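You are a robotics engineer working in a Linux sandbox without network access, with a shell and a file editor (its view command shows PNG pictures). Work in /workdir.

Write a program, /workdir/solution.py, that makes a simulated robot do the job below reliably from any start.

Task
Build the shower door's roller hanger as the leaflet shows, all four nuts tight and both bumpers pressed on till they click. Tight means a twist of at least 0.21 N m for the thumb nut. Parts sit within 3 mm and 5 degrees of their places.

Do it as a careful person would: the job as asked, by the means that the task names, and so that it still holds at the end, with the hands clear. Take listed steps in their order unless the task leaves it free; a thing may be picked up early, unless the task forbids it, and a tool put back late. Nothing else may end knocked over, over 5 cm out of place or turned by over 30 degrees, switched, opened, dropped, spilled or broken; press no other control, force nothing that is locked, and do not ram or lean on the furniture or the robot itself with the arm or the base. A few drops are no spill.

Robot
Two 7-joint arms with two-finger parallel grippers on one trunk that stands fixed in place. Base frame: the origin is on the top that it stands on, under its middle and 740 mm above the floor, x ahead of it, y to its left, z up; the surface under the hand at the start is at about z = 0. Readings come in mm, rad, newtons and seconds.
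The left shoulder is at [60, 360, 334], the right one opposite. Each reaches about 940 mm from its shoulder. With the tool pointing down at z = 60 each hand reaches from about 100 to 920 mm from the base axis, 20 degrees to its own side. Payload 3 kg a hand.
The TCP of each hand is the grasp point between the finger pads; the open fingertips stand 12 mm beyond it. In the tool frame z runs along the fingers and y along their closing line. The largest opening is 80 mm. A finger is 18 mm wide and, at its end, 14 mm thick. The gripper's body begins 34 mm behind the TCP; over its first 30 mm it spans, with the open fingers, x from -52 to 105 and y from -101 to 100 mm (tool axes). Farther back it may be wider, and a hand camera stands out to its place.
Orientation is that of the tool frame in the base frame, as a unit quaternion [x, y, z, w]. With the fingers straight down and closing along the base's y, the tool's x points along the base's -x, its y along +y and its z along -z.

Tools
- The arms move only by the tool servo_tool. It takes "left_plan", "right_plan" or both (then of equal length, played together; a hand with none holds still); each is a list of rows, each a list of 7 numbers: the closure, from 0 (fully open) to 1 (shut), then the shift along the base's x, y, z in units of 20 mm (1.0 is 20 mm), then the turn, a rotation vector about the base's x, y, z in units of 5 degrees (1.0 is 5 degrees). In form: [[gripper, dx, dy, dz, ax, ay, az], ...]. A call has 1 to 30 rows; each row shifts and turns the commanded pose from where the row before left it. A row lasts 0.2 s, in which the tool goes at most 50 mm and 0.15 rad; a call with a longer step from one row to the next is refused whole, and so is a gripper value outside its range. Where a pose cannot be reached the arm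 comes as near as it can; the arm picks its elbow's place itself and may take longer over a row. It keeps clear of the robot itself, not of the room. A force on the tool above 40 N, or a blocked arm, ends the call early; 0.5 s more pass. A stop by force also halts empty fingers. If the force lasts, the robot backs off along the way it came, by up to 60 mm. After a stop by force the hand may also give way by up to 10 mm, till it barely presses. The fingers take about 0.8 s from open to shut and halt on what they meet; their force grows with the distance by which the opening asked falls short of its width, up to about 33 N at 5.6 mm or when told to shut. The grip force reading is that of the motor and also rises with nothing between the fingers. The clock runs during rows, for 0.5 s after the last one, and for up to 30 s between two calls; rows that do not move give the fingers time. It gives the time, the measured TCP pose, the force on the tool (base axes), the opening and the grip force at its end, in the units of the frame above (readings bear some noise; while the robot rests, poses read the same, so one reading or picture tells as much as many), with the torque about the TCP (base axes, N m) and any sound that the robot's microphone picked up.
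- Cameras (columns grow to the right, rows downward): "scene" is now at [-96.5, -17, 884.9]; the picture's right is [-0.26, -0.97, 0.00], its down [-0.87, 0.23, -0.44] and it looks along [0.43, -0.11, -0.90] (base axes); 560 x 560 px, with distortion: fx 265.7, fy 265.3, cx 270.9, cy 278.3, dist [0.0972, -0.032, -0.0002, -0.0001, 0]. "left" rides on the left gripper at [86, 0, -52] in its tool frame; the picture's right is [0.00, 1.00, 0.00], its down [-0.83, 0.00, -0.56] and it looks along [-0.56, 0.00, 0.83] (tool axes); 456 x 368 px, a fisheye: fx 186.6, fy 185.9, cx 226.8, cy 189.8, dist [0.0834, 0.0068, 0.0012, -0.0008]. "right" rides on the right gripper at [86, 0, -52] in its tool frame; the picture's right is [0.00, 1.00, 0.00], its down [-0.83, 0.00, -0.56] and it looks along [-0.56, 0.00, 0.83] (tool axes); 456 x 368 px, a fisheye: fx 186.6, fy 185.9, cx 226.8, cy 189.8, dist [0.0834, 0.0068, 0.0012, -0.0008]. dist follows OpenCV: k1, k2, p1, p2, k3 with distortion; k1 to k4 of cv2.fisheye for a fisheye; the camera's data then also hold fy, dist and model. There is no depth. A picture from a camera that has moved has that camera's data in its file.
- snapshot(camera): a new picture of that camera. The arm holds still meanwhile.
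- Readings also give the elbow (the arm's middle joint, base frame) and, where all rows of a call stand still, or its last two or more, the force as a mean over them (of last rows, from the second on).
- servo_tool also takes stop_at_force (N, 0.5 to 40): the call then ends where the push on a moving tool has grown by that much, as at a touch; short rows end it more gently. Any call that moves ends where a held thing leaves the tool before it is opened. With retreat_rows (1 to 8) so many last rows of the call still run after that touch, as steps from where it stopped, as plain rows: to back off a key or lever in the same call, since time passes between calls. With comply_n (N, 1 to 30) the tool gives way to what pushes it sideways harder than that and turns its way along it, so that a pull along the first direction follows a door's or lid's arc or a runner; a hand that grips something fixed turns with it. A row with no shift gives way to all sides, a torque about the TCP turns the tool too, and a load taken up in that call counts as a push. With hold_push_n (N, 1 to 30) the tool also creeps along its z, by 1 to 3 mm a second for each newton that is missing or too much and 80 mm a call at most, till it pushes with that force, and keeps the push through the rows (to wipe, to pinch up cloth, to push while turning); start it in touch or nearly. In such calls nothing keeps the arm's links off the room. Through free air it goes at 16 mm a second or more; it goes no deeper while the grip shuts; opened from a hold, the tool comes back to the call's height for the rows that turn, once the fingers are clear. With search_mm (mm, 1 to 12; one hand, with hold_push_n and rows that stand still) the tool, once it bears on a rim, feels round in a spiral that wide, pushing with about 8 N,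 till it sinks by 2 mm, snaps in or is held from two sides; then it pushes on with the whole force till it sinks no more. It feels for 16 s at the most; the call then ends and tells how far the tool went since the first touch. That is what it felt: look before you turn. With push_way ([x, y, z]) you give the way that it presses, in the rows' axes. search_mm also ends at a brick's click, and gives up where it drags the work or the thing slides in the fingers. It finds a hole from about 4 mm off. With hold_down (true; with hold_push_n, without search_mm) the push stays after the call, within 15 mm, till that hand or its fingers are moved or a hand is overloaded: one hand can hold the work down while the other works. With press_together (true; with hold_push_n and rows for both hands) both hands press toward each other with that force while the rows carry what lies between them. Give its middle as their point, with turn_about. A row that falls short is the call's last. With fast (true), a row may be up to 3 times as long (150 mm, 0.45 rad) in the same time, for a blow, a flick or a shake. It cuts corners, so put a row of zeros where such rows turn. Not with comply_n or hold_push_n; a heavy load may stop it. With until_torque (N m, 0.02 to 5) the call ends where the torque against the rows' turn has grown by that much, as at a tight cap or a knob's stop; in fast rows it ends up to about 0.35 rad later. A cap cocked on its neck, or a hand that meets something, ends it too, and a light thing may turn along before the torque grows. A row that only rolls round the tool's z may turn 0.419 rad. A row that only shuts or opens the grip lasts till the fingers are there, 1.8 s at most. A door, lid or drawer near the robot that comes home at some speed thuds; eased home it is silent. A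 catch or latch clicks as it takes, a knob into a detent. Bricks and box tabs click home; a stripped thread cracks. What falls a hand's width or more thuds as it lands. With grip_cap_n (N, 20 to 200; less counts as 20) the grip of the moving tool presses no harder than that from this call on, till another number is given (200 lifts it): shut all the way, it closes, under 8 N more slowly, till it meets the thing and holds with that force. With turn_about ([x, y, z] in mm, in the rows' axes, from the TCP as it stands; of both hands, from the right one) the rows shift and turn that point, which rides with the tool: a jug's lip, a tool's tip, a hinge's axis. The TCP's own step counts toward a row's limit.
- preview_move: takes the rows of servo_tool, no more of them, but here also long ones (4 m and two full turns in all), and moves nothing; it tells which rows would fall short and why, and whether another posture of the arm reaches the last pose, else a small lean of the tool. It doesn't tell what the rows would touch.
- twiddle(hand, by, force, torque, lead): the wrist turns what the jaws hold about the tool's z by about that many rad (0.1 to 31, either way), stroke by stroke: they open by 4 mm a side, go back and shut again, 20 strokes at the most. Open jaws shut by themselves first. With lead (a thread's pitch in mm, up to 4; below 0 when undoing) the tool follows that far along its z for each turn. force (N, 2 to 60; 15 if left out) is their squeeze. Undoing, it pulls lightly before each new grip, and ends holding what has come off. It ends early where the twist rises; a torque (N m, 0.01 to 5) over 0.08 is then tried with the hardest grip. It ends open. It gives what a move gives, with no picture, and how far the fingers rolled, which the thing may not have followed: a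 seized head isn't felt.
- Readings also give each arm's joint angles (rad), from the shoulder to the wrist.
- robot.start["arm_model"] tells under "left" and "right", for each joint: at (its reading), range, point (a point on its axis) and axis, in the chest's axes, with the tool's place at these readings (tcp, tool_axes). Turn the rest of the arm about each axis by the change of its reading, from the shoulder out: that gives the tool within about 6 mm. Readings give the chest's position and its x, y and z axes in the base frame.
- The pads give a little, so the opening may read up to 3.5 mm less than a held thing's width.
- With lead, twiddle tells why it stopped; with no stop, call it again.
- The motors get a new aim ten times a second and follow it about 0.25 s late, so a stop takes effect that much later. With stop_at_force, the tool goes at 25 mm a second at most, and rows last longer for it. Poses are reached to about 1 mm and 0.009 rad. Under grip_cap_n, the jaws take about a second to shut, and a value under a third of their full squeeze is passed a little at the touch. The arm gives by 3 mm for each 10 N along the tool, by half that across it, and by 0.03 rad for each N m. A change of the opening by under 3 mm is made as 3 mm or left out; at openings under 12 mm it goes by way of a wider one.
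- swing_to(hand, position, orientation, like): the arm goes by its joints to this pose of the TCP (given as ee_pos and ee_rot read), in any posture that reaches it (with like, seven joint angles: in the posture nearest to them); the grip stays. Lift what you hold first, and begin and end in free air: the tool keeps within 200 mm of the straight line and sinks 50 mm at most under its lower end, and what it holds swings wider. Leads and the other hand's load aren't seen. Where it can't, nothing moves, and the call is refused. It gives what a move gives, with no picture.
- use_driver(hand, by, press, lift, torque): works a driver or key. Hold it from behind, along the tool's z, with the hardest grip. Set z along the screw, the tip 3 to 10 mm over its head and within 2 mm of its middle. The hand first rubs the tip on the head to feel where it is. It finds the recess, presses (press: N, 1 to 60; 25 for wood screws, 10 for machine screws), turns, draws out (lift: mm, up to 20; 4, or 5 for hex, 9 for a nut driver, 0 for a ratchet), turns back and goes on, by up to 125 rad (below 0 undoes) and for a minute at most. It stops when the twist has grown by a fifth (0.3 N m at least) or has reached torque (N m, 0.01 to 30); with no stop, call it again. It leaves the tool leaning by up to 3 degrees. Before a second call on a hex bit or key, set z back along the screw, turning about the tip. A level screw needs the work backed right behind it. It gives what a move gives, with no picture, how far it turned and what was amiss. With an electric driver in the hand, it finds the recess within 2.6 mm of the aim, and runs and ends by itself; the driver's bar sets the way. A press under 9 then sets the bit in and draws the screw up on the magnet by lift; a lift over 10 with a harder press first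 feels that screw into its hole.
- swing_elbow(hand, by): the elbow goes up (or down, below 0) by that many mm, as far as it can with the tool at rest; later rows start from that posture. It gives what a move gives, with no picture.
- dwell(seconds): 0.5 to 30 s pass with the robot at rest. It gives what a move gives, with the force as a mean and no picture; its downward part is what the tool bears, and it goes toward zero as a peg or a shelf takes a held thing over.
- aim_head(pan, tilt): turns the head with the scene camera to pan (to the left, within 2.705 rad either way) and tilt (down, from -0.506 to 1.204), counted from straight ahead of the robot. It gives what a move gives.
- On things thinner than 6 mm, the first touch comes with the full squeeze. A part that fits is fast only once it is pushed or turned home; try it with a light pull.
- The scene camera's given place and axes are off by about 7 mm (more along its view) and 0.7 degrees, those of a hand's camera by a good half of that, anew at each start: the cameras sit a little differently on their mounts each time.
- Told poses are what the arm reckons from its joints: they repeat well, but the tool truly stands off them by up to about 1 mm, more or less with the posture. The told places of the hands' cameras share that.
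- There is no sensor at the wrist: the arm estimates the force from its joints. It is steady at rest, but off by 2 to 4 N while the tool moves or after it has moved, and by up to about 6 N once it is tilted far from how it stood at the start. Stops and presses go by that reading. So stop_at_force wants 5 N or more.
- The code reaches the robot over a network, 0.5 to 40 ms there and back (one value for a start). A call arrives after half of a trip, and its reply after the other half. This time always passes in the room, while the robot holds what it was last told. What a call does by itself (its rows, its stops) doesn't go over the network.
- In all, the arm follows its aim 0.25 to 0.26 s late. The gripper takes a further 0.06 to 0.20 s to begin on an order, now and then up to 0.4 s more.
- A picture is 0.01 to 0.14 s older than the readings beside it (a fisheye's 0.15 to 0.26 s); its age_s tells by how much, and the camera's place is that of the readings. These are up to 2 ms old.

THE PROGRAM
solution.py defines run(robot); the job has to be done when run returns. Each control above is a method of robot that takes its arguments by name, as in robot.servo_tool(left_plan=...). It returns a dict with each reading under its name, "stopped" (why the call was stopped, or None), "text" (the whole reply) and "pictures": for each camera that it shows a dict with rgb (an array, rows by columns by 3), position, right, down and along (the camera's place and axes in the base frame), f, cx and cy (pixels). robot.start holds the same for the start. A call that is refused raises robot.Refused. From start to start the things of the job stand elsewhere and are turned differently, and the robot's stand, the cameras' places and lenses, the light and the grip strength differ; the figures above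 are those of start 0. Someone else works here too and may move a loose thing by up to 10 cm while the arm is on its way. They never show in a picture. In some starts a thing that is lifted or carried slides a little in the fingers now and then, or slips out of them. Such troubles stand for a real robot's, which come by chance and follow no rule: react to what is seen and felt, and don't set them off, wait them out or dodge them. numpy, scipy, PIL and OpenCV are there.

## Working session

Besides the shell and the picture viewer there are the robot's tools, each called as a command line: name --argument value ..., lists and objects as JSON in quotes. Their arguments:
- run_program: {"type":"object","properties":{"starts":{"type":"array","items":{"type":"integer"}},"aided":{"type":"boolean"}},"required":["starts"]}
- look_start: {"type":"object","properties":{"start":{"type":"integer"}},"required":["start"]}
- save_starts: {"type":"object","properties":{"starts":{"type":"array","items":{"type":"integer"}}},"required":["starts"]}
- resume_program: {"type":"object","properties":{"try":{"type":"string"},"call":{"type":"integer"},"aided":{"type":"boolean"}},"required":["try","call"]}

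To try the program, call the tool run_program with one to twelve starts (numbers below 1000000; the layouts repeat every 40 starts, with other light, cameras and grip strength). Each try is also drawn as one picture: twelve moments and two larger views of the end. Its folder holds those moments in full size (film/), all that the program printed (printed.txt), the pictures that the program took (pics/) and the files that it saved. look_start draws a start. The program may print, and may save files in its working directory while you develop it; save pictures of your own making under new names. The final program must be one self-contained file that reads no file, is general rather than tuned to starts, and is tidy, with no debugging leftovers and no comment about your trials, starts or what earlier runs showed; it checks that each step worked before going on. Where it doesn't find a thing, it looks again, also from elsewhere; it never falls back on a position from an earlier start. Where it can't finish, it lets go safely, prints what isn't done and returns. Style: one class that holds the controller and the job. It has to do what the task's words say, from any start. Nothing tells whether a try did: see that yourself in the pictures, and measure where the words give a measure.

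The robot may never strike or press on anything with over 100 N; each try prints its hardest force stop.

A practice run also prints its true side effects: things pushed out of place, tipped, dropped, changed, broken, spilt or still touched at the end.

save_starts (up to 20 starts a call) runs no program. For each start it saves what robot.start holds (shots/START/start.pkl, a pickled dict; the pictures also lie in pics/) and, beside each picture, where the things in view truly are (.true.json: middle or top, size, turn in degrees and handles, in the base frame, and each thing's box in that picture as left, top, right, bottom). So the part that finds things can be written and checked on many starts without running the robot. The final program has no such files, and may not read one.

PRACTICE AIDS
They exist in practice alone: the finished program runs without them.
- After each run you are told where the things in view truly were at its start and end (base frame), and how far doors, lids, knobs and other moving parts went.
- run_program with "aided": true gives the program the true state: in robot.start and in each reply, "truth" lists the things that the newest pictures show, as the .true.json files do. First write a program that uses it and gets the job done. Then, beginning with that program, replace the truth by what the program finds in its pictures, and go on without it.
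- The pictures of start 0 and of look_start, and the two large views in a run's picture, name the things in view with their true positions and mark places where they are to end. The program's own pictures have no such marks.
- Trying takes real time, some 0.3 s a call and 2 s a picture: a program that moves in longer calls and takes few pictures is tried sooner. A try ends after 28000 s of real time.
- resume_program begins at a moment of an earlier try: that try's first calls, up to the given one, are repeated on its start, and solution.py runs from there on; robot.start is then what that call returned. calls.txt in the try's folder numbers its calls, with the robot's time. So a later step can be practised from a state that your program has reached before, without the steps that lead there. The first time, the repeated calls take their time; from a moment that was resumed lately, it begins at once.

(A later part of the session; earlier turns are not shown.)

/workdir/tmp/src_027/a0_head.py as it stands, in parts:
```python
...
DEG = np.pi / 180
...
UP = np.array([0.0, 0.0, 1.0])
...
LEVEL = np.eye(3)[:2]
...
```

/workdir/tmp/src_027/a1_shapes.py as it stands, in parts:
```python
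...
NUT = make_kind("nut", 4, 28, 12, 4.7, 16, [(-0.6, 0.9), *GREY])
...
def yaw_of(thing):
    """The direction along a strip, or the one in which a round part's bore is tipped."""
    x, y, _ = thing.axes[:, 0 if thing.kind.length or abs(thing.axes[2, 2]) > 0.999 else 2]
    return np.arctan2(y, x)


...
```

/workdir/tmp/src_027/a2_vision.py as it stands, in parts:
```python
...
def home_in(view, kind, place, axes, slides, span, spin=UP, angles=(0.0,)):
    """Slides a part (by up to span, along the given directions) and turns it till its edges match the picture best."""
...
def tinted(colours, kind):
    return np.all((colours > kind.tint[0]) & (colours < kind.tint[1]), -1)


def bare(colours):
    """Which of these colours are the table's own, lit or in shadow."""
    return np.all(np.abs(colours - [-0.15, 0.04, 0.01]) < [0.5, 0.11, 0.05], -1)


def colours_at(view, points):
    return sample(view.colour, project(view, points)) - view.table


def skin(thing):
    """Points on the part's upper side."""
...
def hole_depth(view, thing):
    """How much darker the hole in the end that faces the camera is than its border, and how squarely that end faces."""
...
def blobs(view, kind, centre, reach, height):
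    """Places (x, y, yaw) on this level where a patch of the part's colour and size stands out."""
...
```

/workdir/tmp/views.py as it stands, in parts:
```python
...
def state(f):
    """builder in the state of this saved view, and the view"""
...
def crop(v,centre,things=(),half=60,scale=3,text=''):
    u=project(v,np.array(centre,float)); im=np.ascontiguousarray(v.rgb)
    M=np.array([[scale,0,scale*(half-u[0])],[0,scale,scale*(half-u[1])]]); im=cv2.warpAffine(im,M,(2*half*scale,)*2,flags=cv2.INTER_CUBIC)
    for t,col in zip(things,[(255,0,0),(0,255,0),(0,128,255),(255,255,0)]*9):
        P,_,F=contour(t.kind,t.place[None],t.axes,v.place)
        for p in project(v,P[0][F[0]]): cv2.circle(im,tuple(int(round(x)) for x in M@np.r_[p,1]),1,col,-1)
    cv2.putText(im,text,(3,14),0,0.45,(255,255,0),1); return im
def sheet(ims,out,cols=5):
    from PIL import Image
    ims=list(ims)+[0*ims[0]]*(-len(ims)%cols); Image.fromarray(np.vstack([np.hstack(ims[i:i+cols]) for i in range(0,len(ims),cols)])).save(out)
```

```bash
cd /workdir; grep -n "TESTDROP\|INSPECT\|INJECT\|MISHAP\|STOPPED servo\|set_down$" runs/027_start3/log.txt | grep -v "test drop" | cut -c1-170
```

```text
17:118 #82 TESTDROP bush [-11.57  39.37  90.86]
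24:134 #97 INSPECT v17-19 bush true on plate [101. 175.  10.] tilt 0 err 1.29 ('plain', '0', 0.47)
25:134 #97 INSPECT v17-19 bush true on plate [-13.  40.  18.] tilt 0 err 1.23 ('plain', '0', 0.59)
39:182 #135 TESTDROP bush [57.8  59.69 90.15]
46:196 #150 INSPECT v25-27 bush true on plate [82. 59.  9.] tilt 102 err 1.92 ('plain', '102', 0.45)
50:220 #161 set_down
68:302 #212 TESTDROP roller [50.44 75.11 89.37]
75:316 #227 INSPECT v36-38 roller true on plate [90. 83.  8.] tilt 0 err 0.9 ('plain', '0', 0.67)
87:388 #266 set_down
95:412 #288 INSPECT v45-47 roller true on plate [120.  21.   8.] tilt 0 err 0.34 ('plain', '0', 0.66)
101:443 #305 TESTDROP roller [38.35  8.67 89.82]
108:456 #319 INSPECT v50-52 roller true on plate [38.  9. 16.] tilt 0 err 0.74 ('plain', '0', 0.66)
122:536 #357 TESTDROP washer [-35.32 -26.96  90.51]
129:549 #372 INSPECT v58-60 washer true on plate [-32. -27.  11.] tilt 0 err 315.69 ('plain', '0', 0.59)
133:573 #383 set_down
141:597 #405 INSPECT v64-66 washer true on plate [119.  63.   3.] tilt 0 err 1.39 ('plain', '0', 0.62)
142:597 #405 INSPECT v64-66 washer true on plate [-32. -27.  11.] tilt 0 err 177.36 ('plain', '0', 0.62)
143:597 #405   INJECT [0.56 1.57 0.93] [-0.01  0.    1.  ] 0.37
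146:620 #412 set_down
164:673 #463 TESTDROP washer [ 10.15 117.97  90.45]
171:688 #478 INSPECT v74-76 washer true on plate [  9. 118.  11.] tilt 0 err 2.04 ('plain', '0', 0.6)
177:714 #494 INSPECT v78-80 washer true on plate [  9. 118.  11.] tilt 0 err 1.44 ('plain', '0', 0.56)
192:769 #539 TESTDROP nut [ 47.89 -56.12  90.5 ]
199:784 #554 INSPECT v86-88 nut true on plate [ -25. -190.    6.] tilt 0 err 1.0 ('plain', '0', 0.64)
200:784 #554 INSPECT v86-88 nut true on plate [-124.  -72.    6.] tilt 0 err 0.33 ('plain', '0', 0.51)
227:951 #646 INSPECT v92-94 nut true on plate [-125.  -73.    6.] tilt 0 err 0.33 ('plain', '0', 0.51)
233:978 #661 TESTDROP nut [-11.92  93.25  89.99]
240:994 #676 INSPECT v97-99 nut true on plate [-11.  91.  14.] tilt 0 err 0.36 ('plain', '0', 0.56)
267:1164 #766 TESTDROP gasket [-26.2    8.55  90.1 ]
274:1179 #782 INSPECT v105-107 gasket true on plate [-48.   3.  10.] tilt 180 err 0.34 ('plain', '0', 0.72)
278:1223 #798 STOPPED servo_tool stopped in row 8 (right hand): the held thing left the tool; the commanded pose is now the measured  t 1225.0 [60.1, 839.2, 298.8] [-1.1,
279:1225 #798 MISHAP the gasket slipped out of the fingers
285:1237 #811 INSPECT v109-111 gasket true on plate [-33.  -0.  36.] tilt 148 err 1.04 ('askew', '29', 0.61)
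288:1262 #817 set_down
308:1342 #875 TESTDROP sleeve [ 29.66 -63.66  89.15]
316:1355 #890 INSPECT v119-121 sleeve true on plate [ 30. -63.  50.] tilt 0 err 477.13 ('plain', '0', 0.59)
317:1355 #890   INJECT [ 0.27 -1.39 -0.44] [0.   0.05 1.  ] 0.58
320:1374 #899 set_down
337:1437 #950 TESTDROP sleeve [-35.15 -51.37  90.69]
344:1453 #966 INSPECT v129-131 sleeve true on plate [-108. -207.    5.] tilt 0 err 2.5 ('askew', '37', 0.36)
347:1470 #975 set_down
372:1566 #1061 TESTDROP clamp bar [-20.2    9.03  91.16]
379:1580 #1077 INSPECT v139-141 clamp bar true on plate [-45.   8.  15.] tilt 0 err 1.44 ('askew', '4', 0.56)
382:1616 #1086 set_down
400:1690 #1137 TESTDROP nut [-26.28   5.84  89.31]
408:1703 #1153 INSPECT v149-151 nut true on plate [-25.   6.  34.] tilt 0 err 295.15 ('askew', '44', 0.35)
409:1703 #1153   INJECT [ 0.31 -0.82  0.25] [0.04 0.01 1.  ] 0.39
412:1722 #1160 set_down
437:1849 #1240 MISHAP the fingers did not close on the nut
443:1865 #1255 MISHAP no nut can be reached
449:1883 #1267 MISHAP no nut can be reached
483:2094 #1383 INSPECT v185-187 nut true on plate [227.  72.  14.] tilt 90 err 999 False
484:2094 #1383   INJECT [ 1.34 -0.29 -0.92] [-0.71  0.7   0.01] 0.33
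487:2129 #1395 set_down
495:2155 #1418 INSPECT v190-192 nut true on plate [ -51. -252.   14.] tilt 90 err 0.34 ('plain', '90', 0.42)
501:2175 #1434 INSPECT v194-196 nut true on plate [ -51. -252.   14.] tilt 90 err 0.88 ('plain', '90', 0.4)
507:2194 #1450 INSPECT v198-200 nut true on plate [ -51. -252.   14.] tilt 90 err 3.58 ('plain', '90', 0.38)
513:2230 #1469 INSPECT v202-204 nut true on plate [ -51. -252.   14.] tilt 90 err 1.11 ('plain', '90', 0.43)
514:2230 #1471 STOPPED servo_tool stopped in row 14 (right hand): the arm was blocked (arm near the robot's body); the commanded pose  t 2240.2 [60.1, 839.5, 300.2] [-0.5
515:2240 #1471 MISHAP the right arm was stopped on its way
523:2274 #1492 INSPECT v206-208 nut true on plate [ -51. -252.   14.] tilt 90 err 1.15 ('plain', '90', 0.43)
529:2308 #1512 INSPECT v210-212 nut true on plate [ -51. -252.   14.] tilt 90 err 0.51 ('plain', '90', 0.4)
535:2327 #1528 INSPECT v214-216 nut true on plate [ -51. -252.   14.] tilt 90 err 0.69 ('plain', '90', 0.42)
541:2364 #1548 INSPECT v218-220 nut true on plate [ -51. -252.   14.] tilt 90 err 999 False
542:2364 #1548   INJECT [ 2.17 -0.81 -7.26] [ 0.15 -0.14  0.98] 0.27
545:2398 #1561 STOPPED servo_tool stopped in row 5 (left hand): the held thing left the tool; the commanded pose is now the measured o t 2399.7 [224.3, -152.5, 84.0] [-1.
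546:2400 #1561 MISHAP the nut slipped out of the fingers
552:2412 #1575 INSPECT v221-223 nut true on plate [ -33. -273.    6.] tilt 180 err 0.56 ('plain', '0', 0.72)
558:2436 #1591 TESTDROP nut [-42.75 -60.12  89.97]
565:2449 #1606 INSPECT v226-228 nut true on plate [-105.  -98.    6.] tilt 0 err 0.67 ('plain', '0', 0.54)
596:2589 #1697 set_down
615:2635 #1732 set_down
624:2686 #1763 TESTDROP bumper [27.99 33.89 90.68]
632:2702 #1779 INSPECT v241-243 bumper true on plate [27. 34. 19.] tilt 0 err 1.8 ('plain', '0', 0.54)
646:2754 #1811 set_down
653:2777 #1830 set_down
660:2798 #1851 set_down
669:2825 #1875 TESTDROP bumper [-32.78 -15.28  90.41]
676:2841 #1891 INSPECT v258-260 bumper true on plate [-32. -14.  39.] tilt 0 err 81.7 ('plain', '93', 0.43)
682:2878 #1910 INSPECT v262-264 bumper true on plate [-32. -14.  39.] tilt 0 err 0.99 ('askew', '5', 0.4)
685:2891 #1917 set_down
```

```bash
cd /workdir; grep -n "TESTDROP\|INSPECT\|INJECT\|MISHAP\|STOPPED servo\|set_down$" runs/027_start7/log.txt | grep -v "test drop" | cut -c1-170; sed -n 107,148p runs/027_start34/log.txt | cut -c1-150
```

```text
19:128 #89 TESTDROP bush [ -8.6  -26.5   90.15]
26:141 #104 INSPECT v19-21 bush true on plate [ -8. -26.  18.] tilt 0 err 0.64 ('plain', '0', 0.62)
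46:224 #162 STOPPED servo_tool stopped in row 4 (left hand): the held thing left the tool; the commanded pose is now the measured o t 224.9 [446.3, 95.0, 69.2] [-0.9, -0.
47:225 #162 MISHAP the roller slipped out of the fingers
53:240 #177 INSPECT v29-31 roller true on plate [110.  40.   8.] tilt 0 err 1.1 ('plain', '0', 0.71)
59:266 #191 TESTDROP roller [-28.53 -51.12  89.82]
66:280 #206 INSPECT v34-36 roller true on plate [ -3. -97.  16.] tilt 180 err 1.03 ('plain', '0', 0.57)
70:304 #215 STOPPED servo_tool stopped in row 4 (left hand): the held thing left the tool; the commanded pose is now the measured o t 305.3 [327.0, -47.0, 89.8] [0.4, -0.
71:305 #215 MISHAP the roller slipped out of the fingers
77:318 #229 INSPECT v38-40 roller true on plate [ -6. -97.  16.] tilt 180 err 0.76 ('plain', '0', 0.64)
81:347 #240 STOPPED servo_tool stopped in row 4 (left hand): the held thing left the tool; the commanded pose is now the measured o t 348.0 [323.6, -45.9, 89.1] [-0.3, 0.
82:348 #240 MISHAP the roller slipped out of the fingers
88:362 #254 INSPECT v42-44 roller true on plate [  -4. -100.   16.] tilt 180 err 0.73 ('plain', '0', 0.53)
143:441 #336 set_down
152:468 #362 TESTDROP roller [-41.41   9.55  89.42]
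159:483 #377 INSPECT v53-55 roller true on plate [-42.   9.  16.] tilt 0 err 0.77 ('plain', '0', 0.65)
173:544 #416 TESTDROP washer [-19.98  34.42  90.26]
180:559 #431 INSPECT v61-63 washer true on plate [ 1. 17. 11.] tilt 180 err 1.51 ('askew', '1', 0.52)
183:576 #439 MISHAP the fingers did not close on the washer
189:588 #453 INSPECT v64-66 washer true on plate [ 1. 17. 11.] tilt 180 err 0.55 ('askew', '1', 0.49)
192:606 #461 set_down
211:675 #521 TESTDROP washer [ -13.18 -119.54   89.99]
218:688 #536 INSPECT v74-76 washer true on plate [ -14. -116.   11.] tilt 0 err 1.49 ('askew', '0', 0.46)
221:716 #545 MISHAP the fingers did not close on the washer
227:728 #559 INSPECT v77-79 washer true on plate [ -13. -118.   11.] tilt 0 err 1.8 ('plain', '0', 0.57)
241:778 #598 TESTDROP nut [-19.85  98.28  89.6 ]
248:792 #613 INSPECT v85-87 nut true on plate [-16.  97.  18.] tilt 21 err 1.82 ('askew', '20', 0.41)
251:823 #625 set_down
278:954 #707 TESTDROP nut [ 31.47 113.47  89.6 ]
285:969 #722 INSPECT v95-97 nut true on plate [ 31. 114.  14.] tilt 0 err 0.93 ('plain', '0', 0.57)
291:992 #738 INSPECT v99-101 nut true on plate [ 31. 114.  14.] tilt 0 err 1.16 ('askew', '3', 0.42)
294:1008 #745 set_down
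323:1164 #840 TESTDROP gasket [-29.74 -20.68  90.48]
330:1178 #856 INSPECT v109-111 gasket true on plate [-20. -19.  24.] tilt 73 err 8.56 ('askew', '83', 0.48)
333:1203 #863 set_down
351:1276 #918 TESTDROP sleeve [-46.73  63.03  90.83]
358:1291 #934 INSPECT v119-121 sleeve true on plate [-161.   64.    5.] tilt 0 err 0.17 ('plain', '0', 0.71)
359:1291 #934 INSPECT v119-121 sleeve true on plate [-44.  65.  17.] tilt 0 err 1.56 ('askew', '11', 0.43)
362:1306 #940 set_down
382:1368 #1001 TESTDROP sleeve [44.84 89.58 90.58]
389:1383 #1017 INSPECT v129-131 sleeve true on plate [ 97. 113.   5.] tilt 0 err 0.92 ('plain', '0', 0.62)
403:1443 #1057 TESTDROP clamp bar [-12.38   7.86  90.44]
410:1457 #1073 INSPECT v137-139 clamp bar true on plate [-5. 10. 26.] tilt 21 err 20.1 ('plain', '0', 0.38)
416:1491 #1089 INSPECT v141-143 clamp bar true on plate [-5. 10. 26.] tilt 21 err 1.06 ('askew', '17', 0.36)
419:1515 #1096 set_down
426:1541 #1117 STOPPED servo_tool stopped in row 5 (left hand): the held thing left the tool; the commanded pose is now the measured o t 1542.6 [198.1, -80.9, 81.4] [-1.0
427:1543 #1117 MISHAP the clamp bar slipped out of the fingers
433:1560 #1132 INSPECT v147-149 clamp bar true on plate [-130. -131.    3.] tilt 0 err 1.02 ('plain', '0', 0.58)
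450:1647 #1184 set_down
458:1670 #1206 INSPECT v159-161 nut true on plate [-128. -130.    6.] tilt 0 err 0.86 ('plain', '0', 0.59)
464:1694 #1223 TESTDROP nut [ 34.52 116.77  90.49]
471:1711 #1239 INSPECT v164-166 nut true on plate [ 34. 116.  14.] tilt 0 err 1.81 ('plain', '0', 0.57)
477:1747 #1258 INSPECT v168-170 nut true on plate [ 34. 116.  14.] tilt 0 err 1.27 ('plain', '0', 0.51)
500:1877 #1333 STOPPED servo_tool stopped in row 8 (right hand): the held thing left the tool; the commanded pose is now the measured  t 1879.4 [60.6, 840.9, 300.0] [0.2,
501:1879 #1333 MISHAP the nut slipped out of the fingers
507:1890 #1346 INSPECT v175-177 nut true on plate [ 66. -21.  11.] tilt 158 err 1.18 ('askew', '24', 0.36)
510:1909 #1355 set_down
519:1939 #1382 TESTDROP nut [-30.58 -43.37  90.46]
526:1952 #1397 INSPECT v182-184 nut true on plate [  7. -25.  14.] tilt 0 err 1.13 ('plain', '0', 0.6)
530:1970 #1407 MISHAP the fingers do not get down round the nut
536:1982 #1421 INSPECT v186-188 nut true on plate [  7. -25.  14.] tilt 0 err 0.91 ('plain', '0', 0.61)
544:2019 #1443 INSPECT v191-193 nut true on plate [  8. -23.  14.] tilt 0 err 0.7 ('plain', '0', 0.63)
568:2175 #1523 set_down
575:2212 #1547 set_down
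583:2234 #1569 INSPECT v203-205 bumper true on plate [  79. -212.   11.] tilt 0 err 0.65 ('plain', '0', 0.65)
589:2259 #1586 TESTDROP bumper [-18.78  98.26  90.05]
596:2274 #1602 INSPECT v208-210 bumper true on plate [-19.  99.  19.] tilt 0 err 0.7 ('plain', '0', 0.51)
600:2303 #1612 set_down
607:2332 #1633 set_down
622:2425 #1680 INSPECT v221-223 bumper true on plate [-19.  99.  19.] tilt 0 err 1.02 ('askew', '5', 0.46)
625:2440 #1686 set_down
633:2463 #1708 INSPECT v226-228 bumper true on plate [-128.   66.   11.] tilt 0 err 0.28 ('plain', '0', 0.66)
659:2550 #1778 TESTDROP bumper [-42.16 -94.95  89.8 ]
666:2565 #1794 INSPECT v242-244 bumper true on plate [-79. -90.  11.] tilt 180 err 0.81 ('plain', '180', 0.72)
670:2596 #1809 set_down
677:2633 #1833 set_down
684:2655 #1851 set_down
462 #319 TESTDROP washer [ 41.85 -33.62  90.25]
464 #321 MISHAP test drop
466 #323 ===== left washer (axle stud)
469 #327   v53 map [ 552. -110.  132.] gas1 cla1 rol0 was1 bus0 sle2 nut4 bum2 cpu 0.65
472 #331   v54 map [540.  15. 194.] gas1 cla1 rol0 was1 bus0 sle2 nut4 bum2 cpu 0.88
476 #335   v55 map [412. -37. 194.] gas1 cla1 rol0 was1 bus0 sle2 nut4 bum2 cpu 0.91
480 #339   v56 map [ 521. -122.  194.] gas1 cla1 rol0 was1 bus0 sle2 nut4 bum2 cpu 0.75
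480 #339 free fit washer [486.95 -43.76   9.03] [-0.01 -0.01  1.  ] 0.4
480 #339 INSPECT v54-56 washer true on plate [ 43. -33.  11.] tilt 0 err 128.69 ('askew', '1', 0.4)
501 #346   v57 map [406. 379. 134.] gas1 cla1 rol0 was2 bus0 sle2 nut3 bum2 cpu 0.43
501 #346 seize left washer [467.78 316.47  20.5 ] axis [0. 0. 1.] score 0.56 yaw/lean [-45.   0.] 
508 #352   width 25.5 [-0.29 -0.   10.  ] 0.0
514 #357   v58 face_seat in hand: truth-belief (tool) [-0.02  0.06  0.2 ] tilt 0
514 #357 hold 0.38 0.38
520 #362 lower left washer (axle stud) 0.2 0.0 0.88 16
523 #366 on stud left washer (axle stud) 0.51 [ 0.8 -0.8 -1. ] 0.85
523 #366 ===== right washer (axle stud)
526 #368 seize left washer [486.95 -43.76   9.03] axis [-0.01 -0.01  1.  ] score 0.4 yaw/lean [-34.5   0. ] askew
532 #373   width 0.0 None 0.64
532 #373 MISHAP the fingers did not close on the washer
534 #375 ===== right washer (axle stud)
539 #379   v60 map [552.   7. 196.] gas1 cla1 rol0 was0 bus0 sle2 nut4 bum2 cpu 0.85
543 #383   v61 map [414. -13. 195.] gas1 cla1 rol0 was0 bus0 sle2 nut4 bum2 cpu 1.02
547 #387   v62 map [ 500. -122.  196.] gas1 cla1 rol0 was0 bus0 sle2 nut4 bum2 cpu 0.77
547 #387 free fit washer [486.98 -42.7   11.17] [0.   0.01 1.  ] 0.4
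547 #387 INSPECT v60-62 washer true on plate [ 44. -34.  11.] tilt 0 err 128.21 ('askew', '0', 0.4)
556 #389 seize left washer [486.98 -42.7   11.17] axis [0.   0.01 1.  ] score 0.4 yaw/lean [-136.92    0.  ] askew
563 #395   width 26.3 [-0.12  0.    9.33] 0.24
564 #396 set_down
570 #400   v63 set_down in hand: truth-belief (tool) [204.56  81.95  38.41] tilt 0
570 #400   v63 map [245. -43. 116.] gas1 cla1 rol0 was0 bus0 sle2 nut3 bum2 cpu 0.34
576 #406   v64 map [246. -42. 123.] gas1 cla1 rol0 was0 bus0 sle2 nut4 bum2 cpu 0.51
581 #410   v65 map [ 220. -196.  197.] gas1 cla1 rol0 was0 bus0 sle2 nut4 bum2 cpu 0.65
584 #414   v66 map [257. -63. 195.] gas1 cla1 rol0 was0 bus0 sle2 nut4 bum2 cpu 0.85
588 #418   v67 map [123. -97. 196.] gas1 cla1 rol0 was0 bus0 sle2 nut4 bum2 cpu 0.49
588 #418 free fit washer [ 200.42 -120.43   13.03] [-0. -0.  1.] 0.26
600 #422   v68 map [392. 102. 196.] gas1 cla1 rol0 was0 bus0 sle2 nut4 bum2 cpu 0.79
604 #426   v69 map [255.  83. 196.] gas1 cla1 rol0 was0 bus0 sle2 nut4 bum2 cpu 0.61
607 #430   v70 map [339. -27. 196.] gas1 cla1 rol0 was0 bus0 sle2 nut4 bum2 cpu 0.96
607 #430 free fit washer [372.46  16.37  11.76] [ 0.   -0.01  1.  ] 0.27
607 #430 INSPECT v68-70 washer true on plate [ 44. -34.  11.] tilt 0 err 999 False
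607 #430   INJECT [-0.68  0.14  0.65] [0.02 0.01 1.  ] 0.35
```

```bash
cd /workdir; sed -n '310,317p;402,409p;431,552p' runs/027_start3/log.txt | grep -v "preview\|INSPECT" | cut -c1-150
```

```text
1345 #878 ===== left sleeve (clamp studs)
1345 #878   hands ['right'] 0.0
1348 #882   v119 map [358. -28. 185.] gas0 cla1 rol0 was0 bus0 sle1 nut2 bum2 cpu 0.75
1352 #886   v120 map [331. 107. 185.] gas0 cla1 rol0 was0 bus0 sle1 nut2 bum2 cpu 0.7
1355 #890   v121 map [227.  21. 184.] gas0 cla1 rol0 was0 bus0 sle1 nut2 bum2 cpu 0.69
1355 #890 free fit sleeve [308.97  33.6   50.26] [0.06 0.06 1.  ] 0.18
1355 #890   INJECT [ 0.27 -1.39 -0.44] [0.   0.05 1.  ] 0.58
1694 #1141 ===== left nut (clamp studs)
1694 #1141   hands ['right'] 0.0
1696 #1145   v149 map [228. 186. 185.] gas0 cla0 rol0 was0 bus0 sle0 nut1 bum2 cpu 0.65
1700 #1149   v150 map [203.  49. 184.] gas0 cla0 rol0 was0 bus0 sle0 nut1 bum2 cpu 0.66
1703 #1153   v151 map [333.  96. 185.] gas0 cla0 rol0 was0 bus0 sle0 nut1 bum2 cpu 0.66
1703 #1153 free fit nut [254.67 105.53  33.85] [ 0.01 -0.02  1.  ] 0.29
1703 #1153   INJECT [ 0.31 -0.82  0.25] [0.04 0.01 1.  ] 0.39
1825 #1229 STOPPED twiddle the twist at the wrist rose to the torque asked for t 1837.4
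1837 #1229 twiddle the twist at the wrist rose to the torque asked for 0.02 2 [-0.38 -0.05 -0.67]
1840 #1232 on stud left nut (clamp studs) 0.42 [ 0.8  0.8 -1. ] 1.0
1840 #1232 ===== right nut (clamp studs)
1842 #1234 seize right nut [490.55 -69.98  47.6 ] axis [ 0.7  -0.05  0.71] score 0.35 yaw/lean [-4.42  0.  ] askew
1849 #1240   width 0.0 None 0.3
1849 #1240 MISHAP the fingers did not close on the nut
1852 #1243 ===== right nut (clamp studs)
1859 #1247   v157 map [ 511. -148.  185.] gas0 cla0 rol0 was0 bus0 sle0 nut1 bum2 cpu 0.36
1862 #1251   v158 map [539. -12. 184.] gas0 cla0 rol0 was0 bus0 sle0 nut1 bum2 cpu 0.38
1865 #1255   v159 map [409. -57. 185.] gas0 cla0 rol0 was0 bus0 sle0 nut1 bum2 cpu 0.54
1865 #1255 free fit nut [526.5   70.35  58.77] [-0.97  0.17  0.16] 0.26
1865 #1255 MISHAP no nut can be reached
1865 #1255 ===== right nut (clamp studs)
1874 #1259   v160 map [533.  -7. 185.] gas0 cla0 rol0 was0 bus0 sle0 nut0 bum2 cpu 0.43
1878 #1263   v161 map [406. -64. 184.] gas0 cla0 rol0 was0 bus0 sle0 nut0 bum2 cpu 0.5
1883 #1267   v162 map [ 522. -146.  185.] gas0 cla0 rol0 was0 bus0 sle0 nut1 bum2 cpu 0.45
1883 #1267 free fit nut [528.83  53.82  53.74] [-0.99  0.08  0.11] 0.27
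1883 #1267 MISHAP no nut can be reached
1883 #1267 ===== right nut (clamp studs)
1891 #1271   v163 map [439. -11. 184.] gas0 cla0 rol0 was0 bus0 sle0 nut0 bum2 cpu 0.46
1895 #1275   v164 map [ 458. -146.  185.] gas0 cla0 rol0 was0 bus0 sle0 nut0 bum2 cpu 0.43
1898 #1279   v165 map [565. -60. 184.] gas0 cla0 rol0 was0 bus0 sle0 nut0 bum2 cpu 0.36
1898 #1279 free fit nut [512.26  52.68  68.44] [ 0.96 -0.26  0.02] 0.19
1906 #1283   v166 map [340.  45. 184.] gas0 cla0 rol0 was0 bus0 sle0 nut0 bum2 cpu 0.68
1910 #1287   v167 map [291. 174. 184.] gas0 cla0 rol0 was0 bus0 sle0 nut0 bum2 cpu 0.68
1916 #1291   v168 map [202.  73. 185.] gas0 cla0 rol0 was0 bus0 sle0 nut0 bum2 cpu 0.56
1916 #1291 free fit nut [320.29 149.04  45.27] [ 0.81 -0.58  0.07] 0.12
1926 #1295   v169 map [317. -76. 224.] gas0 cla0 rol0 was0 bus0 sle0 nut0 bum2 cpu 0.81
1931 #1299   v170 map [ 556. -322.  225.] gas0 cla0 rol0 was0 bus0 sle0 nut0 bum2 cpu 0.53
1936 #1303   v171 map [398. 237. 224.] gas0 cla0 rol0 was0 bus0 sle0 nut0 bum2 cpu 0.56
1943 #1307   v172 map [ 239. -315.  224.] gas0 cla0 rol0 was0 bus0 sle0 nut0 bum2 cpu 0.36
1949 #1311   v173 map [162. 164. 224.] gas0 cla0 rol0 was0 bus0 sle0 nut0 bum2 cpu 0.56
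1958 #1316   v174 map [561. 395. 224.] gas0 cla0 rol0 was0 bus0 sle0 nut0 bum2 cpu 0.27
1969 #1321   v175 map [-82. -83. 225.] gas0 cla0 rol0 was0 bus0 sle0 nut0 bum2 cpu 0.14
1981 #1326   v176 map [ 399. -636.  225.] gas0 cla0 rol0 was0 bus0 sle0 nut0 bum2 cpu 0.33
1989 #1330   v177 map [244. 402. 225.] gas0 cla0 rol0 was0 bus0 sle0 nut0 bum2 cpu 0.34
2000 #1335   v178 map [   4. -563.  225.] gas0 cla0 rol0 was0 bus0 sle0 nut0 bum2 cpu 0.26
2007 #1339   v179 map [ 640. -564.  225.] gas0 cla0 rol0 was0 bus0 sle0 nut0 bum2 cpu 0.32
2014 #1343   v180 map [325.   0. 224.] gas0 cla0 rol0 was0 bus0 sle0 nut0 bum2 cpu 0.81
2021 #1346 swing_to right [57.1, -389.0, 659.0] None
2041 #1352   v181 map [-82. 236. 224.] gas0 cla0 rol0 was0 bus0 sle0 nut0 bum2 cpu 0.15
2060 #1358 swing_to right [55.9, -390.0, 659.1] None
2070 #1363   v182 map [  80. -156.  226.] gas0 cla0 rol0 was0 bus0 sle0 nut0 bum2 cpu 0.41
2075 #1367   v183 map [399. -76. 224.] gas0 cla0 rol0 was0 bus0 sle0 nut1 bum2 cpu 0.59
2080 #1371   v184 map [403. 175.  89.] gas0 cla0 rol0 was0 bus0 sle0 nut0 bum2 cpu 0.29
2088 #1375   v185 map [578. 183. 185.] gas0 cla0 rol0 was0 bus0 sle0 nut0 bum2 cpu 0.3
2091 #1379   v186 map [445. 209. 185.] gas0 cla0 rol0 was0 bus0 sle0 nut0 bum2 cpu 0.48
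2094 #1383   v187 map [488.  78. 185.] gas0 cla0 rol0 was0 bus0 sle0 nut0 bum2 cpu 0.47
2094 #1383 free fit nut [514.95 170.98  24.5 ] [-0.76  0.59  0.25] 0.18
2094 #1383   INJECT [ 1.34 -0.29 -0.92] [-0.71  0.7   0.01] 0.33
2121 #1388 seize left nut [510.34 163.71  13.08] axis [-0.71  0.7   0.01] score 0.33 yaw/lean [ -6.89 -12.  ] askew
2128 #1394   width 11.9 [-7.32 -0.    2.99] -0.45
2129 #1395 set_down
2135 #1399   v188 set_down in hand: truth-belief (tool) [-1.47 -0.27 -0.72] tilt 90
2135 #1399   v188 map [288. -35.  91.] gas0 cla0 rol0 was0 bus0 sle0 nut0 bum2 cpu 0.06
2143 #1406   v189 map [313. -37. 108.] gas0 cla0 rol0 was0 bus0 sle0 nut0 bum3 cpu 0.21
2147 #1410   v190 map [283. -56. 185.] gas0 cla0 rol0 was0 bus0 sle0 nut0 bum3 cpu 0.61
2151 #1414   v191 map [ 163. -117.  185.] gas0 cla0 rol0 was0 bus0 sle0 nut1 bum2 cpu 0.64
2155 #1418   v192 map [ 275. -193.  185.] gas0 cla0 rol0 was0 bus0 sle0 nut1 bum2 cpu 0.59
2155 #1418 free fit nut [ 100.4  -292.27   17.61] [-0.41 -0.56  0.72] 0.26
2165 #1422   v193 map [ 136. -103.   91.] gas0 cla0 rol0 was0 bus0 sle0 nut0 bum2 cpu 0.23
2168 #1426   v194 map [ 300. -126.  185.] gas0 cla0 rol0 was0 bus0 sle0 nut0 bum2 cpu 0.6
2172 #1430   v195 map [ 164. -101.  185.] gas0 cla0 rol0 was0 bus0 sle0 nut1 bum2 cpu 0.7
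2175 #1434   v196 map [ 210. -231.  185.] gas0 cla0 rol0 was0 bus0 sle0 nut1 bum2 cpu 0.39
2175 #1434 free fit nut [ 105.85 -303.84   14.82] [-0.52 -0.64  0.57] 0.24
2184 #1438   v197 map [ 135. -103.   89.] gas0 cla0 rol0 was0 bus0 sle0 nut0 bum2 cpu 0.17
2187 #1442   v198 map [ 274. -217.  186.] gas0 cla0 rol0 was0 bus0 sle0 nut1 bum2 cpu 0.55
2190 #1446   v199 map [254. -79. 185.] gas0 cla0 rol0 was0 bus0 sle0 nut1 bum2 cpu 0.8
2194 #1450   v200 map [ 145. -163.  185.] gas0 cla0 rol0 was0 bus0 sle0 nut1 bum2 cpu 0.51
2194 #1450 free fit nut [  78.99 -275.09   17.94] [-0.64 -0.52  0.56] 0.22
2219 #1457   v201 map [ 227. -146.  140.] gas0 cla0 rol0 was0 bus0 sle0 nut0 bum2 cpu 0.55
2223 #1461   v202 map [ 293. -185.  184.] gas0 cla0 rol0 was0 bus0 sle0 nut1 bum2 cpu 0.59
2227 #1465   v203 map [225. -65. 185.] gas0 cla0 rol0 was0 bus0 sle0 nut1 bum2 cpu 0.52
2230 #1469   v204 map [ 153. -184.  185.] gas0 cla0 rol0 was0 bus0 sle0 nut1 bum2 cpu 0.42
2230 #1469 free fit nut [130.84 -73.56  28.07] [-0.9   0.04  0.44] 0.19
2230 #1471 STOPPED servo_tool stopped in row 14 (right hand): the arm was blocked (arm near the robot's body); the commanded pose  t 2240.2 [60.1, 839
2240 #1471 MISHAP the right arm was stopped on its way
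2241 #1472 ===== right nut (clamp studs)
2243 #1476   v205 map [ 220. -156.  140.] gas0 cla0 rol0 was0 bus0 sle0 nut0 bum2 cpu 0.41
2254 #1480 swing_to right [61.0, -390.0, 659.0] None
2267 #1484   v206 map [ 263. -217.  185.] gas0 cla0 rol0 was0 bus0 sle0 nut1 bum2 cpu 0.47
2270 #1488   v207 map [260. -79. 184.] gas0 cla0 rol0 was0 bus0 sle0 nut1 bum2 cpu 0.55
2274 #1492   v208 map [ 140. -151.  184.] gas0 cla0 rol0 was0 bus0 sle0 nut1 bum2 cpu 0.5
2274 #1492 free fit nut [129.55 -70.87  25.45] [-0.69 -0.09  0.72] 0.18
2298 #1500   v209 map [ 136. -103.   89.] gas0 cla0 rol0 was0 bus0 sle0 nut0 bum2 cpu 0.16
2302 #1504   v210 map [ 246. -232.  185.] gas0 cla0 rol0 was0 bus0 sle0 nut1 bum2 cpu 0.52
2305 #1508   v211 map [282. -97. 185.] gas0 cla0 rol0 was0 bus0 sle0 nut1 bum2 cpu 0.64
2308 #1512   v212 map [ 149. -132.  185.] gas0 cla0 rol0 was0 bus0 sle0 nut1 bum2 cpu 0.44
2308 #1512 free fit nut [ 103.45 -303.33   12.41] [-0.48 -0.57  0.66] 0.27
2317 #1516   v213 map [ 137. -101.   89.] gas0 cla0 rol0 was0 bus0 sle0 nut0 bum2 cpu 0.2
2320 #1520   v214 map [225. -74. 186.] gas0 cla0 rol0 was0 bus0 sle0 nut0 bum2 cpu 0.57
2324 #1524   v215 map [ 155. -193.  185.] gas0 cla0 rol0 was0 bus0 sle0 nut0 bum2 cpu 0.45
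2327 #1528   v216 map [ 294. -193.  186.] gas0 cla0 rol0 was0 bus0 sle0 nut1 bum2 cpu 0.43
2327 #1528 free fit nut [ 118.82 -290.53   25.25] [-0.56 -0.52  0.65] 0.23
2353 #1536   v217 map [ 239. -169.  138.] gas0 cla0 rol0 was0 bus0 sle0 nut0 bum2 cpu 0.46
2357 #1540   v218 map [ 148. -182.  185.] gas0 cla0 rol0 was0 bus0 sle0 nut0 bum2 cpu 0.69
2360 #1544   v219 map [ 286. -194.  184.] gas0 cla0 rol0 was0 bus0 sle0 nut1 bum2 cpu 0.52
2364 #1548   v220 map [226. -69. 184.] gas0 cla0 rol0 was0 bus0 sle0 nut0 bum3 cpu 0.8
2364 #1548 free fit nut [ 219.47 -154.17   28.33] [ 0.87 -0.46  0.18] 0.2
2364 #1548   INJECT [ 2.17 -0.81 -7.26] [ 0.15 -0.14  0.98] 0.27
2391 #1554 seize left nut [ 224.17 -152.81    6.74] axis [ 0.15 -0.14  0.98] score 0.27 yaw/lean [-42.5   0. ] askew
2398 #1560   width 28.1 [-0.18  0.    6.46] 0.0
2398 #1561 STOPPED servo_tool stopped in row 5 (left hand): the held thing left the tool; the commanded pose is now the measured o t 2399.7 [224.3, -1
2400 #1561 MISHAP the nut slipped out of the fingers
2402 #1563 ===== right nut (clamp studs)
2406 #1567   v221 map [ 150. -132.  186.] gas0 cla0 rol0 was0 bus0 sle0 nut1 bum2 cpu 0.51
2409 #1571   v222 map [ 249. -228.  185.] gas0 cla0 rol0 was0 bus0 sle0 nut1 bum2 cpu 0.4
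2412 #1575   v223 map [283. -94. 186.] gas0 cla0 rol0 was0 bus0 sle0 nut1 bum2 cpu 0.7
2412 #1575 free fit nut [ 239.31 -172.58    6.73] [ 0.04 -0.01  1.  ] 0.54
```

```bash
cd /workdir/tmp; cat views.py; cat > v1.py <<'E'
from views import *
import glob
ims=[]
for k in (185,186,187,189,190,191,193,197,201,205,209,218):
    f=glob.glob('../runs/027_start3/v%03d_*.pkl'%k)[0]; b,v=state(f)
    t=[t for t in v.truth if t['name']=='thumb nut' and 60<t['tilt']<120]
    if t: ims.append(crop(v,np.array(t[0]['centre']),40)); print(k,t[0])
sheet(ims,'../tmp/o.png')
E
sed -n 1,60p views.py >/dev/null
```

```text
import sys,pickle,glob,os,time; sys.path.insert(0,'/workdir/tmp')
os.system('cd /workdir; cat src/[a-y]*.py > tmp/mod.py')
from mod import *
np.set_printoptions(suppress=True,linewidth=170,precision=2)
NAMES={'axle bush':'bush','door roller':'roller','thick washer':'washer','thumb nut':'nut','pane sleeve':'sleeve','end bumper':'bumper','gasket strip':'gasket','clamp bar':'clamp bar'}
KIND={k.name:k for k in KINDS}
def state(f):
    """builder in the state of this saved view, and the view"""
    d=pickle.load(open(f,'rb')); (c,p),=d['pictures'].items(); n=int(f.split('start')[-1].split('/')[0])%40
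    b=HangerBuilder(SimpleNamespace(start=pickle.load(open(f'/workdir/shots/{n}/start.pkl','rb'))))
    b.reading.update(d['reading']); b.camera_error[c]=d['err']; b.table_colour[c]=d['table']; b.plate=d['plate']; b.leaflet=d['leaflet']; b.to_wall=heading(b.plate[3])[:2]
    un=lambda t:None if t is None else SimpleNamespace(**{'askew':False,**t,'kind':KIND[t['kind']]})
    b.held=un(d['held']); b.things=[un(t) for t in d['things']]; b.done=SEATS[:d['done']]; b.astray=set(d['astray']); b.stands=[p if len(p)==8 else np.insert(p,6,0) for p in d.get('stands',[])]
    v=b.view_of(c,p); v.rgb=p['rgb']; v.truth=d['truth']; v.t=d['reading']['t']; v.who=d['who']
    return b,v
def crop(v,centre,things=(),half=60,scale=3,text=''):
    u=project(v,np.array(centre,float)); im=np.ascontiguousarray(v.rgb)
    M=np.array([[scale,0,scale*(half-u[0])],[0,scale,scale*(half-u[1])]]); im=cv2.warpAffine(im,M,(2*half*scale,)*2,flags=cv2.INTER_CUBIC)
    for t,col in zip(things,[(255,0,0),(0,255,0),(0,128,255),(255,255,0)]*9):
        P,_,F=contour(t.kind,t.place[None],t.axes,v.place)
        for p in project(v,P[0][F[0]]): cv2.circle(im,tuple(int(round(x)) for x in M@np.r_[p,1]),1,col,-1)
    cv2.putText(im,text,(3,14),0,0.45,(255,255,0),1); return im
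def sheet(ims,out,cols=5):
    from PIL import Image
    ims=list(ims)+[0*ims[0]]*(-len(ims)%cols); Image.fromarray(np.vstack([np.hstack(ims[i:i+cols]) for i in range(0,len(ims),cols)])).save(out)
```

```bash
cd /workdir/tmp; cat > v1.py <<'E'
from views import *
ims=[]
for k in (185,186,187,189,190,191,193,197,201,205,209,218):
    f=glob.glob('../runs/027_start3/v%03d_*.pkl'%k)[0]; b,v=state(f)
    t=[t for t in v.truth if t['name']=='thumb nut' and 60<t['tilt']<120]
    if t:
        c=np.array(t[0]['centre']); th=home_in(v,NUT,c,NUT.on_side,LEVEL,3,UP,np.arange(0,180,10)*DEG)
        d,fc=hole_depth(v,th); col=colours_at(v,skin(th))
        print(k,th.place-c,round(yaw_of(th)/DEG),'score %.2f depth %.2f facing %.2f tint %.2f bare %.2f'%(th.score,d,fc,tinted(col,NUT).mean(),bare(col).mean()),col.mean(0),len(blobs(v,NUT,c,10,21)))
        ims.append(crop(v,c,[],40,3,str(k)))
sheet(ims,'o.png',4)
E
python3 v1.py
```

```text
185 [3.23 2.07 0.  ] 130 score 0.33 depth -0.01 facing -0.16 tint 1.00 bare 0.00 [-0.09 -0.16 -0.05] 2
186 [ 0.61 -0.91  0.  ] 134 score 0.36 depth 0.36 facing 0.41 tint 1.00 bare 0.00 [-0.07 -0.11 -0.03] 3
187 [-1.75 -4.43  0.  ] 142 score 0.41 depth -0.06 facing -0.18 tint 1.00 bare 0.00 [-0.   -0.17 -0.05] 1
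189 [1.04 2.61 0.  ] 143 score 0.33 depth 0.00 facing -0.03 tint 1.00 bare 0.00 [ 0.1  -0.19 -0.06] 1
190 [-0.53 -0.66  0.  ] 149 score 0.34 depth 0.00 facing -0.02 tint 1.00 bare 0.00 [ 0.09 -0.17 -0.05] 1
191 [0.43 0.21 0.  ] 151 score 0.39 depth 0.32 facing 0.38 tint 1.00 bare 0.00 [-0.29 -0.12 -0.03] 1
193 [1.26 1.88 0.  ] 158 score 0.34 depth 0.05 facing 0.78 tint 1.00 bare 0.00 [-0.09 -0.13 -0.04] 1
197 [0.32 1.33 0.  ] 155 score 0.34 depth -0.03 facing 0.79 tint 1.00 bare 0.00 [-0.03 -0.12 -0.04] 1
201 [0.41 0.7  0.  ] 150 score 0.33 depth -0.15 facing -0.01 tint 1.00 bare 0.00 [-0.1  -0.16 -0.05] 1
205 [-0.74 -3.38  0.  ] 150 score 0.35 depth -0.20 facing 0.01 tint 1.00 bare 0.00 [ 0.24 -0.19 -0.06] 1
209 [1.16 0.4  0.  ] 154 score 0.35 depth 0.07 facing 0.80 tint 1.00 bare 0.00 [-0.15 -0.12 -0.04] 1
218 [ 0.87 -1.23  0.  ] 151 score 0.34 depth -0.06 facing 0.27 tint 1.00 bare 0.00 [-0.16 -0.12 -0.03] 1
```

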